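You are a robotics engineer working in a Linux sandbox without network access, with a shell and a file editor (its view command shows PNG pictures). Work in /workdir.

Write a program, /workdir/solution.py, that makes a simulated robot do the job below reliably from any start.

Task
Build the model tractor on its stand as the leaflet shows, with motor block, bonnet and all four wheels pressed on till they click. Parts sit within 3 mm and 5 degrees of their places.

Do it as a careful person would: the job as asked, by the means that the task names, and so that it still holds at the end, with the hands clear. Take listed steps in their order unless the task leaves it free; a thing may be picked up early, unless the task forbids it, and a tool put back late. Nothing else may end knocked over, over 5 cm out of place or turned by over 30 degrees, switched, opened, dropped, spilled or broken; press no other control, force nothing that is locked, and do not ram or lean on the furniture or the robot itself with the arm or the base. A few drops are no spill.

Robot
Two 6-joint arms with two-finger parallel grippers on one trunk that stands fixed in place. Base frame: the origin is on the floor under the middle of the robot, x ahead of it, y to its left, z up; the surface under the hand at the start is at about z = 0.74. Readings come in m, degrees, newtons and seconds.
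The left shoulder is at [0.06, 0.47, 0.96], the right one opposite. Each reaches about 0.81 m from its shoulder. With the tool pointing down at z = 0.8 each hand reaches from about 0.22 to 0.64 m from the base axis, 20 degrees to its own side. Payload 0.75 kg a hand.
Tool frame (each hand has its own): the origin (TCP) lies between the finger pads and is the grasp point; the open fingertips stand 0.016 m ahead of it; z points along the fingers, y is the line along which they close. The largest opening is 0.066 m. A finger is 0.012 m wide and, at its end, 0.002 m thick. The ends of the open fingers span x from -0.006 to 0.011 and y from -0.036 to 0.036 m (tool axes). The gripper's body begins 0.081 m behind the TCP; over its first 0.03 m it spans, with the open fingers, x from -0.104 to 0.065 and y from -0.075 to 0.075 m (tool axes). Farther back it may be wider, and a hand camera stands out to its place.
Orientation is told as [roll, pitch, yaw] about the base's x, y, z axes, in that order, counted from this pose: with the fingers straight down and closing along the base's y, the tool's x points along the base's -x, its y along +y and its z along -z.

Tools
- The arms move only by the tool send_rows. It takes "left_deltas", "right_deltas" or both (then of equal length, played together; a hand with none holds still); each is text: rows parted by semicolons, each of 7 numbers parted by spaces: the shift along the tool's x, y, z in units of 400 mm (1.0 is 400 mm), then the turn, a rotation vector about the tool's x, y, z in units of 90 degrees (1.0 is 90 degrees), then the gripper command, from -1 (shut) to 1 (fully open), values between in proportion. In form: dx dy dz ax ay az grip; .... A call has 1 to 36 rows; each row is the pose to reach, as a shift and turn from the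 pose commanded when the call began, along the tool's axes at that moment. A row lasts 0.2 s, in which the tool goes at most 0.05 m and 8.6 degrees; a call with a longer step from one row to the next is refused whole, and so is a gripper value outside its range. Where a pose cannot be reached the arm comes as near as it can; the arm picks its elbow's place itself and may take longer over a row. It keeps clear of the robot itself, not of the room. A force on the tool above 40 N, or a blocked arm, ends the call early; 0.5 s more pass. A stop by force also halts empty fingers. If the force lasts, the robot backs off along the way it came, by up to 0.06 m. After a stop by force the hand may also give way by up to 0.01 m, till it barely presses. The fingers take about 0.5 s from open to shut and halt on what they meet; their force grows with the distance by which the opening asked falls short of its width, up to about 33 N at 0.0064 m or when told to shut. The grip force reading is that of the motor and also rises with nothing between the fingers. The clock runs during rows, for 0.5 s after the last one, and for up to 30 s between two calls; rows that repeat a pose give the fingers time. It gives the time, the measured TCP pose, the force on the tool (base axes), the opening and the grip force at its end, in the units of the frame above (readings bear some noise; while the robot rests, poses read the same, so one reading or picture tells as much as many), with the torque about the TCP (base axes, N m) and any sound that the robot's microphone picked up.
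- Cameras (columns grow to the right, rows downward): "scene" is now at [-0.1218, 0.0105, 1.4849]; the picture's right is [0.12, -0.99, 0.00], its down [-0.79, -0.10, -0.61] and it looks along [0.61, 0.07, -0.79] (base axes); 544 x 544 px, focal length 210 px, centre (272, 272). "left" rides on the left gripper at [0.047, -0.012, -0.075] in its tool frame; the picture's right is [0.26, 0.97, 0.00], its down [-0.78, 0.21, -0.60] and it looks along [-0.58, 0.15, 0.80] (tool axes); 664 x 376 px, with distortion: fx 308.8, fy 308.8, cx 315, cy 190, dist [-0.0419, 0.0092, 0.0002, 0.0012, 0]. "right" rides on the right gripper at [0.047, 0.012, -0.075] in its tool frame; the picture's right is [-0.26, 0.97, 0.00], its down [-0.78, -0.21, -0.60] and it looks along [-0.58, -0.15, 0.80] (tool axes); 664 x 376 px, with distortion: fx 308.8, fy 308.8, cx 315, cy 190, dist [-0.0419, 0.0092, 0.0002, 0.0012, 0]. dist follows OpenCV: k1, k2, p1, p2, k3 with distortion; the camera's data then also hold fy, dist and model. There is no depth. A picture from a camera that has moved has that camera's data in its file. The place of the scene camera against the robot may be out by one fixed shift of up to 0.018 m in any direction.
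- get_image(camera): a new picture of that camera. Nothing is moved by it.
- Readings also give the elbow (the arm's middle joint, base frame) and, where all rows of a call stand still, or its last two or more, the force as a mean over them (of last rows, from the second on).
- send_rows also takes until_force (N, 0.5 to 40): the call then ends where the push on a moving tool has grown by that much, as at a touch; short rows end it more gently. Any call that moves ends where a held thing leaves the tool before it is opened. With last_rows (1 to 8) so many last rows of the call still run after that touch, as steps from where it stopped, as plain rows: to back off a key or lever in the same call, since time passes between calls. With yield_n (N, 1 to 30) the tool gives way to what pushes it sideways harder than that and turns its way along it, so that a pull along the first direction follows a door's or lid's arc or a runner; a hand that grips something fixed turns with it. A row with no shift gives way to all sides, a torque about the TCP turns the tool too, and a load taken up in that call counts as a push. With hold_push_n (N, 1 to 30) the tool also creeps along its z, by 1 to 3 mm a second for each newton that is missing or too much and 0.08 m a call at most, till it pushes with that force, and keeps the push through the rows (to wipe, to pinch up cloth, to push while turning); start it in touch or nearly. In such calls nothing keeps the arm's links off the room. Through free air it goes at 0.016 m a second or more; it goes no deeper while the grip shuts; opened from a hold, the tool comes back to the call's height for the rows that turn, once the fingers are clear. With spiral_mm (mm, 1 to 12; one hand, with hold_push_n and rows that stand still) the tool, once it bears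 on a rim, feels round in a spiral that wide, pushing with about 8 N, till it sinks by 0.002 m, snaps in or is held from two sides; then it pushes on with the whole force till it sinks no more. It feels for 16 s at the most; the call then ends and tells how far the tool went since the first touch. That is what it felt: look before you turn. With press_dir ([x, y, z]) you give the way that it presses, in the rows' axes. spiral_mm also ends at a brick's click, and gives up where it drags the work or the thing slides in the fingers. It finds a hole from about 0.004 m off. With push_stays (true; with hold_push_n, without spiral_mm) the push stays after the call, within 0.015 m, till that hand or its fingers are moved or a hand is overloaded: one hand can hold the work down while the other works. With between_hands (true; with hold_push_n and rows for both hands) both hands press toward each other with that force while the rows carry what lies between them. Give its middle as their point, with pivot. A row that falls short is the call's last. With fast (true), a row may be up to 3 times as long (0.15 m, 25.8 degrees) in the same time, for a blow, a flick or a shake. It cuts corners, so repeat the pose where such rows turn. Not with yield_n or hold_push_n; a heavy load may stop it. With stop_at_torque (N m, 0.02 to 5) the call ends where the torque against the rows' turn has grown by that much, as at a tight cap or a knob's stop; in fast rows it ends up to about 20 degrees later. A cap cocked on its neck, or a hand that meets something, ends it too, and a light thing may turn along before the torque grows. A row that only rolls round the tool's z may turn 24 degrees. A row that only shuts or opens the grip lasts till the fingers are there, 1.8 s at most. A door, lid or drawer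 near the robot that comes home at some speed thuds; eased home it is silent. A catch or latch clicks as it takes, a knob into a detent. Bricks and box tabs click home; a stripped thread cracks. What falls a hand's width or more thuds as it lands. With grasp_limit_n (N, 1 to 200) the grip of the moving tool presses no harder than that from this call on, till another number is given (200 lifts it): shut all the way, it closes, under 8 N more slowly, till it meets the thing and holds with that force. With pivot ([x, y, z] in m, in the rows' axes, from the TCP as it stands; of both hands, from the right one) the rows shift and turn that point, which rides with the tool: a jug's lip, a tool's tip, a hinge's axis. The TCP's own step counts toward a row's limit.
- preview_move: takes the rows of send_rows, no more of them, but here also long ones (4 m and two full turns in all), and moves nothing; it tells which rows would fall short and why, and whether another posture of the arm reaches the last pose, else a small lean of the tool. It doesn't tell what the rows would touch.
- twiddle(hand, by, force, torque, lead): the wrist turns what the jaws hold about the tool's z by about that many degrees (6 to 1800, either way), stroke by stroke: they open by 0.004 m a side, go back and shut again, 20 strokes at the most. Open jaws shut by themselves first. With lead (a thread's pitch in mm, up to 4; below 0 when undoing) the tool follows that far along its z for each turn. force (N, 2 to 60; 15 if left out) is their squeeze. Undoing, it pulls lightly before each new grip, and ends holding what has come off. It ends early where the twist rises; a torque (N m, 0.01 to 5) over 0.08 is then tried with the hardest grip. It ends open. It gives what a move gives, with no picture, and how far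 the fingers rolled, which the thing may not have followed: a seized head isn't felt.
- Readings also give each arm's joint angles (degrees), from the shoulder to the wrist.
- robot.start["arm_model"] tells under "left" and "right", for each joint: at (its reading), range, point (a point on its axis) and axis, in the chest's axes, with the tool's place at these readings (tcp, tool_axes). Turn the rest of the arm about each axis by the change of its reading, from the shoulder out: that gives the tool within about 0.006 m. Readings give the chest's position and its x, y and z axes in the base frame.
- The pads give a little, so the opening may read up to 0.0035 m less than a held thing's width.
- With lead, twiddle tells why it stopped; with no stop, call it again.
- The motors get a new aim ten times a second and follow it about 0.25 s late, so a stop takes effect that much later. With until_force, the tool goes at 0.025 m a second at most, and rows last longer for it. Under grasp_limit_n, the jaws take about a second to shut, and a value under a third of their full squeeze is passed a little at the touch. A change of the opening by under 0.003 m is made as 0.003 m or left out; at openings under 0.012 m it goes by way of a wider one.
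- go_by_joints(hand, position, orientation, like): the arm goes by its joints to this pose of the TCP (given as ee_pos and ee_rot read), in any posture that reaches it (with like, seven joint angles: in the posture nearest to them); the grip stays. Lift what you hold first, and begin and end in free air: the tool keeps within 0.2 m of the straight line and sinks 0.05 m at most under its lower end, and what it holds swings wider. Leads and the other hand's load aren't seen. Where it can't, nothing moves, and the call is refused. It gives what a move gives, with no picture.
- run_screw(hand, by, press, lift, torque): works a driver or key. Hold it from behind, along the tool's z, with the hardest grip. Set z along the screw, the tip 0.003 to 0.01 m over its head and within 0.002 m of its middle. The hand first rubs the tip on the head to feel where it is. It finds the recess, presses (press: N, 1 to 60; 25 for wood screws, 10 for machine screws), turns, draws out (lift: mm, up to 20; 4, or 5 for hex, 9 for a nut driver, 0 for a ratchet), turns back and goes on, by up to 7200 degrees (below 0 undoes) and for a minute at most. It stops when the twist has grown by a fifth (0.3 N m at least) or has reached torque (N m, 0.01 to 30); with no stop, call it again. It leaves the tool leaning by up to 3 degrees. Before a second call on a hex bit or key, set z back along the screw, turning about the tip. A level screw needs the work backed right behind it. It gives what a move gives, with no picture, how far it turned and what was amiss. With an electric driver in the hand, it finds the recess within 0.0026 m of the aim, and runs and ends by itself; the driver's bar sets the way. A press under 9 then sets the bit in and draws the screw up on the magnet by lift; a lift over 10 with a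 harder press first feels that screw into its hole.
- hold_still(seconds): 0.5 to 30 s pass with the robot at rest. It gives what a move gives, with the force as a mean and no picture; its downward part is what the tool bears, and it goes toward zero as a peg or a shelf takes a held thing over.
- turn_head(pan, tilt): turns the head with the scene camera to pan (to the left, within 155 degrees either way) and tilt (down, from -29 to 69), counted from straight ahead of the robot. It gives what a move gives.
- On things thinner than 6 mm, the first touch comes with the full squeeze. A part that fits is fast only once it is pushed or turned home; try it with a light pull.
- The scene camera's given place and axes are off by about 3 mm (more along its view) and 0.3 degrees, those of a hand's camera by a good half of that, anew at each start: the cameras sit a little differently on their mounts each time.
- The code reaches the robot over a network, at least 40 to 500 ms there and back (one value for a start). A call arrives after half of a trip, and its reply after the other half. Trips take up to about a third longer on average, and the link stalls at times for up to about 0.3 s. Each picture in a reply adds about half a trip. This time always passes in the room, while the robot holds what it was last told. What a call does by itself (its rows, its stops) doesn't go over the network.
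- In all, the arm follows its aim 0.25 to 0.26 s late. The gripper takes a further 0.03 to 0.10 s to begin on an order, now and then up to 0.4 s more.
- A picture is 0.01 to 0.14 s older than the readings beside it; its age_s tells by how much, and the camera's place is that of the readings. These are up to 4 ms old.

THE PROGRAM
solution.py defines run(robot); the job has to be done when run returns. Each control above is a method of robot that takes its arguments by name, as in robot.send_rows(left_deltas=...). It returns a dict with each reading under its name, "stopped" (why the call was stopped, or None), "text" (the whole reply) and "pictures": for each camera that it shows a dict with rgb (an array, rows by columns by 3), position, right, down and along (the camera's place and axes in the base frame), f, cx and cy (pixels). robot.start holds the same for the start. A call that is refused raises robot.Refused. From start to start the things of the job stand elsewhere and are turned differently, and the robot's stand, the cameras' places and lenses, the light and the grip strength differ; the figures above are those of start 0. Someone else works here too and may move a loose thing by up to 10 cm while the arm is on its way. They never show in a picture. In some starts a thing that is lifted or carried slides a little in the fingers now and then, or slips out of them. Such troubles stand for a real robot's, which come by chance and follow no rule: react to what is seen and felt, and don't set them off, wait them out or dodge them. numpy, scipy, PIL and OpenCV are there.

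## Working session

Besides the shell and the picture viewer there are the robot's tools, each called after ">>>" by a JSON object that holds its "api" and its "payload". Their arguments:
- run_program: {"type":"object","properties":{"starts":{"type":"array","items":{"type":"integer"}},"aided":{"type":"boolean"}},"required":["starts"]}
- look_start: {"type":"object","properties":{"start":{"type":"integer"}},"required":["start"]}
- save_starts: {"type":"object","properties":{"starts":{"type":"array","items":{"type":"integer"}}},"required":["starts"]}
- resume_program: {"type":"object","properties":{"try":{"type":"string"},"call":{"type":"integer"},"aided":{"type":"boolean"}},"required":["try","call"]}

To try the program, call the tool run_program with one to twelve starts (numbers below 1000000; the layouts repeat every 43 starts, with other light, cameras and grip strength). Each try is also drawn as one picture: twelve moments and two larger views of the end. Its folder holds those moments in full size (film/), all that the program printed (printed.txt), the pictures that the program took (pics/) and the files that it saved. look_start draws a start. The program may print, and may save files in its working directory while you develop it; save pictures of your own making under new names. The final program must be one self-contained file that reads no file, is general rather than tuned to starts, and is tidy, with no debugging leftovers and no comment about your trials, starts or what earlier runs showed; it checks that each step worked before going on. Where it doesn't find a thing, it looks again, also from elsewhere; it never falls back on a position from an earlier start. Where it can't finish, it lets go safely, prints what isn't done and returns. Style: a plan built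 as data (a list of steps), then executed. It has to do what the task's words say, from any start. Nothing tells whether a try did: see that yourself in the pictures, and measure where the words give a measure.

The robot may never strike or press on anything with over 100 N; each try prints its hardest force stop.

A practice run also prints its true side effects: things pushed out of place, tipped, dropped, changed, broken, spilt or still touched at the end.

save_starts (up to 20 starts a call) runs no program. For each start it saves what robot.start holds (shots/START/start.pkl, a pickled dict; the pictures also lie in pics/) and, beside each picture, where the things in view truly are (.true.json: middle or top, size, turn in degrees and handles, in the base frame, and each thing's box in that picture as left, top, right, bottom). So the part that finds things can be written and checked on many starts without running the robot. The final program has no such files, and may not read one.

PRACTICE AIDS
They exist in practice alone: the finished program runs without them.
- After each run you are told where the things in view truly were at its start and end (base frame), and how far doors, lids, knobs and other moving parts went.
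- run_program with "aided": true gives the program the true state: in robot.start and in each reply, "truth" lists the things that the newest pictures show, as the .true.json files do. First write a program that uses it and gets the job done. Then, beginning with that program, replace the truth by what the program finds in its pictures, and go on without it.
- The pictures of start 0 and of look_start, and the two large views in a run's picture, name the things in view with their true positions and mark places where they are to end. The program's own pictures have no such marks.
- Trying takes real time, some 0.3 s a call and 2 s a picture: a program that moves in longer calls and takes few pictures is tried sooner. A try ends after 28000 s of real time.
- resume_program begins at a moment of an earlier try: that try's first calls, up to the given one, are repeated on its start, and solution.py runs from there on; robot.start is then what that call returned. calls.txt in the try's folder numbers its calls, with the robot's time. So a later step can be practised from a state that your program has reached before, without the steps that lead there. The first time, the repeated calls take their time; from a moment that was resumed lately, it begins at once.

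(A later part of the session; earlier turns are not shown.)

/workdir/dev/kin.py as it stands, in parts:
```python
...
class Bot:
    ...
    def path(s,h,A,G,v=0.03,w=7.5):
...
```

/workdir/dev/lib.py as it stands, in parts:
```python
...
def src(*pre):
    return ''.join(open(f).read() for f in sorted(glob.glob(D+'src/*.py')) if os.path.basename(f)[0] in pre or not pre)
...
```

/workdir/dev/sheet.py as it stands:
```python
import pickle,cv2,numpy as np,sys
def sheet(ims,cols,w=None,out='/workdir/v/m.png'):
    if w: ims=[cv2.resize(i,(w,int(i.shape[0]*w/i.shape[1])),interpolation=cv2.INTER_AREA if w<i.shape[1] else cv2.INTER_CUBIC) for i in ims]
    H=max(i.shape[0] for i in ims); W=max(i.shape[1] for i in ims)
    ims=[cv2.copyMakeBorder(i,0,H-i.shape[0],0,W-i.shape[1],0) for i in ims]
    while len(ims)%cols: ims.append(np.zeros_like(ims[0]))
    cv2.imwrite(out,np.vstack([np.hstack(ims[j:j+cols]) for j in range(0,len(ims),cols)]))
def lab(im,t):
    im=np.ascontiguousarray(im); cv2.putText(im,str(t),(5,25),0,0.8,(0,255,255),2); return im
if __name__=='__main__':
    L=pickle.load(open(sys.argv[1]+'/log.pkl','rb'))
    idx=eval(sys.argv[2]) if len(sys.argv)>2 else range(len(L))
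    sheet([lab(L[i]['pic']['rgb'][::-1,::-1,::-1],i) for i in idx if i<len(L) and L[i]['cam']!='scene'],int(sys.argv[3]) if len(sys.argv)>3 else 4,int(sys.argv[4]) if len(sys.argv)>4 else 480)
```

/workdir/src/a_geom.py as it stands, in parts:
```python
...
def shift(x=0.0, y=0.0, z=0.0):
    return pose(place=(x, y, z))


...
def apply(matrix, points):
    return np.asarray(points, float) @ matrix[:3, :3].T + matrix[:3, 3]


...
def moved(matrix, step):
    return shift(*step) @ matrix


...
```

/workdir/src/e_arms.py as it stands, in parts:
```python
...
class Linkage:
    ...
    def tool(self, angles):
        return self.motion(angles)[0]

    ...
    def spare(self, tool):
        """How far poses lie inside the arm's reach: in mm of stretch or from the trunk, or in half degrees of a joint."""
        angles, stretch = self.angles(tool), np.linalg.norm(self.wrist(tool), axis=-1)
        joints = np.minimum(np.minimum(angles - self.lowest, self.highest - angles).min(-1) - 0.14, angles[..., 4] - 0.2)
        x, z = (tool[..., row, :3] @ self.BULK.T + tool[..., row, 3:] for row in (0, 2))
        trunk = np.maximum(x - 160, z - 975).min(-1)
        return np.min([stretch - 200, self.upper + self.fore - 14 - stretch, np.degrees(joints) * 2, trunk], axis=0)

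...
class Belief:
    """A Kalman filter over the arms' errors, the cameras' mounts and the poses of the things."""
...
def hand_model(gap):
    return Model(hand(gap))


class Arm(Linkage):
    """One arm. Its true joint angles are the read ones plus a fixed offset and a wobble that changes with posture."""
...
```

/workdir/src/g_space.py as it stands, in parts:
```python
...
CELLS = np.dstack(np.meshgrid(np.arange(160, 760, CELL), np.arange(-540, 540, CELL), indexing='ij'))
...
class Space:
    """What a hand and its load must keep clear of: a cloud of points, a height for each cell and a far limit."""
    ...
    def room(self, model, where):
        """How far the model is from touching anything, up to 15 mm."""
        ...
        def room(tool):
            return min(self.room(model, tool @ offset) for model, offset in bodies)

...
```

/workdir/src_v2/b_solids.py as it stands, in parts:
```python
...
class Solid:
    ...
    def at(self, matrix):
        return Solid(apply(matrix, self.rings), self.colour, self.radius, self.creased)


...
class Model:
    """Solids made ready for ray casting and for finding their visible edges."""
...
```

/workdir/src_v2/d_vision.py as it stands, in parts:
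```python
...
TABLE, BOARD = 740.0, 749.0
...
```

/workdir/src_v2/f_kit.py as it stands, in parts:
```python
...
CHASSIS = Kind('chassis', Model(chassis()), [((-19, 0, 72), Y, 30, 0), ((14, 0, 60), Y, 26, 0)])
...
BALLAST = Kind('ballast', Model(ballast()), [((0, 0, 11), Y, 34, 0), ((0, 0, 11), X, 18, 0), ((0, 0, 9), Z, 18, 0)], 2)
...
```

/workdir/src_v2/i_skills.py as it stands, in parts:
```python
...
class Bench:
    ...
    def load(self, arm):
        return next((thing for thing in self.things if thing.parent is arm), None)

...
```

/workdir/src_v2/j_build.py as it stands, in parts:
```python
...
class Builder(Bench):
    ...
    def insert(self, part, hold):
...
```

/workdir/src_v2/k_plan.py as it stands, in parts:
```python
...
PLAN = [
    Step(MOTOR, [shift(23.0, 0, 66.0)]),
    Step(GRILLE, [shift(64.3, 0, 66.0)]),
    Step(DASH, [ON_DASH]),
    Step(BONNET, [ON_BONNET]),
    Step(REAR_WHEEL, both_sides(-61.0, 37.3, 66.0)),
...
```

```bash
cd /workdir && cat dev/k4.py dev/lib.py dev/ov.py dev/ck.py; ls runs
```

```text
import sys; sys.path.insert(0,'/workdir/dev')
from lib import *
exec(src()); np.set_printoptions(precision=1,suppress=True,linewidth=170)
start=pickle.load(open('/workdir/shots/2/start.pkl','rb')); B=Belief(); arms=[Arm(n,start,B) for n in('left','right')]
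solids=list(CHASSIS.model.solids); stages=[]
for s in PLAN:
    for p in s.places:
        stages.append((s.kind,p,Model(solids).shell)); solids=solids+[x.at(p) for x in s.kind.model.solids]
print(' '*16,*[f'{k.name[:7]:>8}' for k,_,_ in stages])
for x,y,yaw in eval(sys.argv[1]):
    C=shift(x,y,TABLE)@turn(Z,yaw); out=[]
    for kind,p,shell in stages:
        pl=Planner(arms,kind,[C@p],None,Space([apply(C,shell)],np.full(CELLS.shape[:2],TABLE),700))
        txt=''
        for a,arm in enumerate(arms):
            i=(pl.finish[a]+pl.costs).argmin(); h=pl.to_goal(arm,kind.grasps[i])
            txt+=(f'{angle(h.tool[:3,2],-Z):2.0f}'+('*' if pl.costs[i]>7 else ' ') if h.arm else '-- ')
        out.append(txt)
    print(f'{x:4} {y:4} {yaw:5} ',*[f'{o:>8}' for o in out],flush=True)
import pickle,sys,os,time,json,glob,types
D='/workdir/'
def src(*pre):
    return ''.join(open(f).read() for f in sorted(glob.glob(D+'src/*.py')) if os.path.basename(f)[0] in pre or not pre)
sys.path.insert(0,D+'dev')
from sheet import sheet,lab
def loadlog(run): return pickle.load(open(glob.glob(D+f'runs/{run}*/log.pkl')[0],'rb'))
# ov.py RUN 'calls' cols width [raw]
import sys; sys.path.insert(0,'/workdir/dev')
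from lib import *
exec(src()); np.set_printoptions(precision=1,suppress=True,linewidth=170)
KINDS={k.name:k for k in [CHASSIS,*EASIEST_FIRST]}
def rundir(run): return glob.glob(D+f'runs/{run}')[0]
def pics(run):
    L=loadlog(run)['pics']; fs=sorted((f for f in glob.glob(rundir(run)+'/pics/*.png') if not os.path.basename(f).startswith('000') and 'scene' not in f),key=lambda f:int(os.path.basename(f).split('_')[0]))
    for p,f in zip(L,fs[-len(L):]): p['file']=f
    return L
def mk(p):
    f=p['file']
    P=Picture(dict(p['pic'],rgb=cv2.imread(f)[...,::-1].copy())); P.pose=p.get('pose2',p['pose']); P.white=p['white']; P.block(finger_model(round(p['gap'],1)),P.pose@inverse(p['mount'])); P.truth=p["truth"]; P.restore_red(); return P
def model_of(name,fitted):
    m=KINDS[name].model
    return Model(m.solids+[s.at(pl) for n,pl in fitted for s in KINDS[n].model.solids]) if fitted else m
def overlay(P,items,k=2):
    im=cv2.resize((255*(P.rgb[...,::-1]/255)**.7).astype(np.uint8),None,fx=k,fy=k,interpolation=cv2.INTER_CUBIC)
    for model,inc,col in items:
        e=visible_edges(P,model,inc,spacing=3.5)
        for q in P.project(apply(inc,e.points)): cv2.circle(im,tuple(np.rint(((q+.5)*k-.5)*8).astype(int).tolist()),8,col,-1,cv2.LINE_AA,3)
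    return im
if __name__=='__main__':
    run=sys.argv[1]; L={p['call']:p for p in pics(run)}; ims=[]
    for c in eval(sys.argv[2]):
        if c not in L: continue
        p=L[c]; P=mk(p)
        items=[] if len(sys.argv)>5 else [(model_of(n,f),after,((0,255,0) if n=='chassis' else (255,0,255)) if r else (0,0,255)) for n,before,after,r,f in p.get('tried',[])]
        ims.append(lab(overlay(P,items)[::-1,::-1].copy(),f"{c} {p['cam']}"))
    sheet(ims,int(sys.argv[3]),int(sys.argv[4]))
import sys; sys.path.insert(0,'/workdir/dev')
from lib import *
exec(src()); np.set_printoptions(precision=1,suppress=True,linewidth=170)
def restore(run,call):
    class U(pickle.Unpickler):
        def persistent_load(s, k): return None if k == 'robot' else globals()[k]
    return U(open(glob.glob(f'/workdir/runs/{run}/ck_{call}.pkl')[0], 'rb')).load()
def cks(run): return sorted(int(f.split('ck_')[1][:-4]) for f in glob.glob(f'/workdir/runs/{run}/ck_*.pkl'))
def groundpic(b):
    g=b.ground; s=g.seen+.01; im=np.dstack([g.bare/s*255,(g.bare+.7*g.wood)/s*255,(g.bare+g.wood)/s*255]).clip(0,255).astype(np.uint8); im[g.seen==0]=(80,0,0)
    bd=g.boards.astype(np.uint8); im[(bd-cv2.erode(bd,None))>0]=(0,0,255)
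    lr=g.level_room(); im2=cv2.cvtColor((lr*4).clip(0,255).astype(np.uint8),cv2.COLOR_GRAY2BGR); im2[g.most(g.plain,.6)==0]=(0,0,120)
    for t in b.things: im2[cell_of(apply(t.pose,t.model.shell))]=(0,255,0)
    return [np.ascontiguousarray(i[::-1,::-1]) for i in(im,im2)]
if __name__=='__main__':
    ims=[]
    for run in sys.argv[1:]:
        b=restore(run,cks(run)[0]); ims+=groundpic(b); print(run,b.ground.front)
    sheet(ims,2,720)
002_start1
005_start0
006_start25
006_start6
007_start25
007_start6
008_start25
009_start20
009_start3
009_start35
009_start39
009_start5
009_start8
010_start2
010_start4
011_start2
011_start3
011_start4
012_start2
012_start3
```

```bash
cd /workdir && export OMP_NUM_THREADS=1 OPENBLAS_NUM_THREADS=1 && (time python3 dev/k4.py '[(350,0,180),(375,0,180),(400,0,180),(430,0,180),(350,0,160),(385,0,200),(350,0,90),(385,0,90)]' > /tmp/a.txt &  python3 dev/k4.py '[(330,0,0),(350,0,0),(375,0,0),(385,0,0),(385,40,0),(385,0,20),(385,-30,-20),(400,0,0)]' > /tmp/b.txt; wait); cat /tmp/a.txt /tmp/b.txt
python3 - <<'E'
import json,glob
out=[]
for s in range(43):
    t=json.load(open(glob.glob(f'/workdir/shots/{s}/pics/*scene.true.json')[0]))
    t=t if isinstance(t,list) else t.get('things',t)
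    c=[x for x in t if 'chassis' in x['name']][0]; l=[x for x in t if 'leaflet' in x['name']]
    out.append(f"{s}:({c['centre'][0]*1000:.0f},{c['centre'][1]*1000:.0f},{(c['yaw']-90+180)%360-180:.0f}|{l[0]['centre'][0]*1000 if l else 0:.0f})")
print(' '.join(out))
E
```

```text
                  motor b   grille     dash   bonnet  rear wh  rear wh  front w  front w  ballast     seat  mudguar  mudguar  roll ba  steerin  air cle  exhaust
 350    0   180     0  0    15*15*    0  0     0  0    15  0     0 15     0  0     0  0     0  0    15 15    15  0*    0*15    15 15     9  9     0  0     0  0 
 375    0   180     0  0     0  0    15 15     0  0    30  0     0 30     0  0     0  0    15 15    15 15    15  0*    0*15    30 30     9  9     0  0     0  0 
 400    0   180     0  0     0  0    15 15     0  0    30  0     0 30    15  0     0 15     0  0    30 30    30*15*   15*30*   30 30    15 15     0 15     0  0 
 430    0   180    15 15     0  0    15 15    15 15    45 15    15 45    15  0     0 15     0  0    30 30    45*15*   15*45*   45 45    22 22    15 15    15  0 
 350    0   160     0  0    15*15*    0  0     0  0    15  0     0 --     0 15     0  0     0  0    15  0    30* 0*   15*15    30 15     9  6     0  0     0  0 
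 385    0   200     0  0     0  0    15 15     0  0    --  0     0 15    --  0    15  0     0  0    15 15    15 15*    0*30*   30 30     9  9     0  0     0  0 
 350    0    90     0  0    15*15*    0  0     0 15     0  0    15  0     0 15     0 --     0 --    15  0    15* 0*   30* 0*   30  0     9  6     0  0     0 15 
 385    0    90     0 15     0 15*   15  0     0 15     0  0    15  0     0 15     0 --     0 --    15  0    15* 0*   30* 0*   30  0     9  9     0 15     0 15 
                  motor b   grille     dash   bonnet  rear wh  rear wh  front w  front w  ballast     seat  mudguar  mudguar  roll ba  steerin  air cle  exhaust
 330    0     0     0  0    15*15*    0  0     0  0     0  0     0  0     0 --    --  0    -- --     0  0     0* 0*    0* 0*    0  0     6  6     0  0     0 15 
 350    0     0     0  0    15*15*    0  0     0  0     0  0     0  0     0 --    --  0    -- --     0  0     0* 0*    0* 0*    0  0     6  6     0  0    15 15 
 375    0     0    15 15    15*15*    0  0    15 15     0  0     0  0    15 --    -- 15    -- --     0  0     0*15    15  0*    0  0     9  9    15 15    15 15 
 385    0     0    15 15    15*15*    0  0    15 15     0  0     0  0    15 --    -- 15    -- --     0  0     0*15    15  0*    0  0     9  9    15 15    15 15 
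 385   40     0     0 30    15*30*    0 15     0 30     0 15     0  0     0 --    -- 15    -- --     0  0     0*15     0* 0*    0  0     6 13     0 15     0 30 
 385    0    20    15 15    15*15*    0  0    15 15     0  0    --  0    15 --    -- 15    -- --     0  0     0* 0*   15  0*    0  0     9  9    15 15    15 15 
 385  -30   -20    15  0    30*15*   15  0    15  0     0  0     0  0    21 --    --  0    --  0     0  0     0*15    15  0*    0  0     9  6    15  0    30  0 
 400    0     0    15 15    15*15*    0  0    15 15     0  0     0  0    15 --    -- 15    -- --     0  0     0*15    15  0*    0  0     9  9    15 15    15 15 
0:(418,-15,-180|0) 1:(468,35,-180|0) 2:(468,-15,-180|0) 3:(543,13,-6|0) 4:(502,37,157|0) 5:(468,-15,-180|0) 6:(388,52,-19|0) 7:(468,-15,-180|0) 8:(439,23,179|0) 9:(466,-4,172|0) 10:(501,32,3|0) 11:(468,-15,-180|0) 12:(417,32,-6|0) 13:(434,55,-9|0) 14:(372,22,-18|0) 15:(434,-12,1|0) 16:(470,5,5|0) 17:(445,-30,-168|0) 18:(468,24,0|0) 19:(418,35,-180|0) 20:(482,-40,178|0) 21:(468,-65,-180|0) 22:(425,-40,-180|0) 23:(468,-15,-180|0) 24:(352,47,15|0) 25:(392,35,179|0) 26:(387,-9,-89|0) 27:(418,35,-180|0) 28:(418,35,-180|0) 29:(468,35,-180|0) 30:(468,-15,-180|0) 31:(508,29,5|0) 32:(475,63,179|0) 33:(450,-71,-165|0) 34:(418,35,-180|0) 35:(392,25,-175|0) 36:(479,33,-167|0) 37:(468,-15,-180|0) 38:(354,51,178|0) 39:(418,35,-180|0) 40:(468,-15,-180|0) 41:(418,35,-180|0) 42:(468,-15,-180|0)
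real	5m43.505s
user	5m33.041s
sys	0m4.464s
```

```bash
cd /workdir && export OMP_NUM_THREADS=1 OPENBLAS_NUM_THREADS=1 && cat > dev/k7.py <<'E'
import sys; sys.path.insert(0,'/workdir/dev')
from lib import *
exec(src()); np.set_printoptions(precision=1,suppress=True,linewidth=170)
start=pickle.load(open('/workdir/shots/2/start.pkl','rb')); B=Belief(); arms=[Arm(n,start,B) for n in('left','right')]
print(arms[0].shoulder,arms[0].upper,arms[0].fore,arms[0].hand,np.degrees(arms[0].lowest),np.degrees(arms[0].highest))
solids=list(CHASSIS.model.solids); stages=[]
for s in PLAN:
    for p in s.places:
        if s.kind is BALLAST: shell=Model(solids).shell; P=p
        solids=solids+[x.at(p) for x in s.kind.model.solids]
C=shift(350,0,TABLE); sp=Space([apply(C,shell)],np.full(CELLS.shape[:2],TABLE),700)
for g in BALLAST.grasps:
    t=C@P@g.tool
    if t[2,2]>-.3: continue
    h=hand_model(g.width+4); r=[sp.room(h,n) for n in(t,t@shift(z=-22),moved(t,Z*14))]
    if min(r)>-1.5: print(g.width,g.cost,g.tool[:3,3],t[:3,2],t[:3,0],np.array(r),[np.array([a.spare(n) for n in(t,t@shift(z=-30),moved(t,Z*30))]) for a in arms])
E
python3 dev/k7.py
```

```text
[ 60.  470.1 960.2] 305.8420180419951 299.95914721841706 199.73106919054936 [-175.  -182.8   -9.2 -175.  -105.  -174.9] [175.   -8.8 166.8 175.  126.  175.1]
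34 0 [-0.1  0.  22.8] [ 0.3  0.  -1. ] [-1.   0.  -0.3] [-0.1  1.7  3.4] [array([13.4, 18.5, 14. ]), array([13.5, 18.8, 14.3])]
34 5 [-1.3  0.  27.6] [ 0.3  0.  -1. ] [-1.   0.  -0.3] [-0.4  2.6  4.4] [array([14.5, 18.5, 14. ]), array([14.7, 18.8, 14.3])]
34 15 [-2.6  0.  32.4] [ 0.3  0.  -1. ] [-1.   0.  -0.3] [-0.1  3.6  5.2] [array([15.7, 18.5, 14. ]), array([15.8, 18.8, 14.3])]
34 0 [ 3.   0.  22.4] [ 0.  0. -1.] [-1.  0. -0.] [4.3 7.4 6.9] [array([-22.7, -19.5, -19.5]), array([-22.7, -19.2, -19.2])]
34 5 [ 3.   0.  27.4] [ 0.  0. -1.] [-1.  0. -0.] [5.3 8.  6.9] [array([-21.7, -20.2, -20.2]), array([-21.8, -19.9, -19.9])]
34 15 [ 3.   0.  32.4] [ 0.  0. -1.] [-1.  0. -0.] [6.3 8.7 7.5] [array([-20.8, -21. , -21. ]), array([-20.8, -20.7, -20.7])]
34 0 [ 5.8  0.  21.2] [-0.3  0.  -1. ] [-1.   0.   0.3] [ 5.9 13.9  8.3] [array([-50.8, -59. , -53.8]), array([-50.5, -58.7, -53.5])]
34 5 [ 7.1  0.  26.1] [-0.3  0.  -1. ] [-1.   0.   0.3] [ 7.1 15.   9.6] [array([-52.1, -60.4, -55.3]), array([-51.8, -60.2, -55. ])]
34 15 [ 8.4  0.  30.9] [-0.3  0.  -1. ] [-1.   0.   0.3] [ 9.4 15.  10.9] [array([-53.4, -62. , -56.8]), array([-53.1, -61.7, -56.6])]
34 0 [ 8.3  0.  19.4] [-0.5  0.  -0.9] [-0.9  0.   0.5] [ 5.9 15.   6.7] [array([-84.8, -97.2, -86.8]), array([-84.6, -97. , -86.5])]
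34 5 [10.8  0.  23.7] [-0.5  0.  -0.9] [-0.9  0.   0.5] [ 7.2 15.   9.2] [array([-86.8, -99.4, -88.9]), array([-86.6, -99.2, -88.7])]
34 15 [13.3  0.  28. ] [-0.5  0.  -0.9] [-0.9  0.   0.5] [ 9.3 15.  11. ] [array([ -88.9, -101.6,  -91.1]), array([ -88.6, -101.4,  -90.9])]
34 0 [10.2  0.  16.9] [-0.7  0.  -0.7] [-0.7  0.   0.7] [ 5.9 15.   6.7] [array([-116. , -132.1, -116.4]), array([-115.7, -131.9, -116.1])]
34 5 [13.7  0.  20.5] [-0.7  0.  -0.7] [-0.7  0.   0.7] [ 6.8 15.   8.9] [array([-118.6, -134.9, -119.2]), array([-118.4, -134.6, -118.9])]
34 15 [17.3  0.  24. ] [-0.7  0.  -0.7] [-0.7  0.   0.7] [ 9.  15.  11.9] [array([-121.3, -137.7, -122. ]), array([-121. , -137.4, -121.7])]
34 0 [11.4  0.  14.1] [-0.9  0.  -0.5] [-0.5  0.   0.9] [ 6.5 15.   6.5] [array([-142.6, -161.9, -141.2]), array([-142.4, -161.6, -140.9])]
34 5 [15.7  0.  16.6] [-0.9  0.  -0.5] [-0.5  0.   0.9] [ 6.7 15.  10.3] [array([-145.8, -165.1, -144.5]), array([-145.5, -164.9, -144.2])]
34 15 [20.   0.  19.1] [-0.9  0.  -0.5] [-0.5  0.   0.9] [ 8.6 15.  13.9] [array([-149. , -168.4, -147.7]), array([-148.7, -168.2, -147.5])]
34 0 [-5.8  0.  21.2] [ 0.3  0.  -1. ] [1.  0.  0.3] [-0.1  0.4  1. ] [array([15.1, 21.6, 17.4]), array([15.2, 21.7, 17.7])]
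34 5 [-7.1  0.  26.1] [ 0.3  0.  -1. ] [1.  0.  0.3] [-0.6  1.8  2.4] [array([16.2, 21.9, 17.5]), array([16.4, 22.2, 17.8])]
34 15 [-8.4  0.  30.9] [ 0.3  0.  -1. ] [1.  0.  0.3] [-1.1  3.5  4.1] [array([17.4, 21.9, 17.5]), array([17.5, 22.2, 17.7])]
34 0 [-3.   0.  22.4] [ 0.  0. -1.] [1. 0. 0.] [0.6 6.  4.8] [array([-13.7, -16.9, -16.9]), array([-13.1, -17. , -17. ])]
34 5 [-3.   0.  27.4] [ 0.  0. -1.] [1. 0. 0.] [1.9 6.3 5.7] [array([-14. , -16.5, -16.5]), array([-13.3, -16.2, -16.2])]
34 15 [-3.   0.  32.4] [ 0.  0. -1.] [1. 0. 0.] [3.5 7.2 6.2] [array([-14.8, -17.3, -17.3]), array([-13.9, -17. , -17. ])]
34 0 [ 0.1  0.  22.8] [-0.3  0.  -1. ] [ 1.   0.  -0.3] [ 6.1 13.6  8. ] [array([-47. , -55.2, -50.1]), array([-46.7, -54.9, -49.8])]
34 5 [ 1.3  0.  27.6] [-0.3  0.  -1. ] [ 1.   0.  -0.3] [ 7.4 15.   9.1] [array([-48.3, -56.7, -51.6]), array([-48. , -56.4, -51.3])]
34 15 [ 2.6  0.  32.4] [-0.3  0.  -1. ] [ 1.   0.  -0.3] [ 9.4 15.  10.7] [array([-49.6, -58.2, -53.1]), array([-49.3, -58. , -52.9])]
34 0 [ 3.1  0.  22.4] [-0.5  0.  -0.9] [ 0.9  0.  -0.5] [ 5.9 15.   7.3] [array([-81.3, -93.7, -83.3]), array([-81. , -93.5, -83. ])]
34 5 [ 5.6  0.  26.7] [-0.5  0.  -0.9] [ 0.9  0.  -0.5] [ 6.9 15.   9.4] [array([-83.3, -95.9, -85.5]), array([-83. , -95.6, -85.2])]
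34 15 [ 8.1  0.  31. ] [-0.5  0.  -0.9] [ 0.9  0.  -0.5] [ 9.3 15.  12. ] [array([-85.3, -98.1, -87.7]), array([-85. , -97.9, -87.4])]
34 0 [ 5.9  0.  21.2] [-0.7  0.  -0.7] [ 0.7  0.  -0.7] [ 5.9 15.   7. ] [array([-112.8, -129. , -113.4]), array([-112.6, -128.8, -113.1])]
34 5 [ 9.5  0.  24.7] [-0.7  0.  -0.7] [ 0.7  0.  -0.7] [ 6.6 15.   9.8] [array([-115.5, -131.8, -116.2]), array([-115.2, -131.5, -115.9])]
34 15 [13.   0.  28.3] [-0.7  0.  -0.7] [ 0.7  0.  -0.7] [ 9.  15.  12.5] [array([-118.1, -134.6, -119. ]), array([-117.9, -134.4, -118.7])]
34 0 [ 8.4  0.  19.3] [-0.9  0.  -0.5] [ 0.5  0.  -0.9] [ 6.5 15.   6.6] [array([-140. , -159.3, -138.8]), array([-139.8, -159. , -138.5])]
34 5 [12.7  0.  21.8] [-0.9  0.  -0.5] [ 0.5  0.  -0.9] [ 6.7 15.  10.3] [array([-143.2, -162.6, -142.1]), array([-142.9, -162.3, -141.8])]
34 15 [17.   0.  24.3] [-0.9  0.  -0.5] [ 0.5  0.  -0.9] [ 7.9 15.  12.6] [array([-146.4, -165.9, -145.3]), array([-146.1, -165.6, -145.1])]
```

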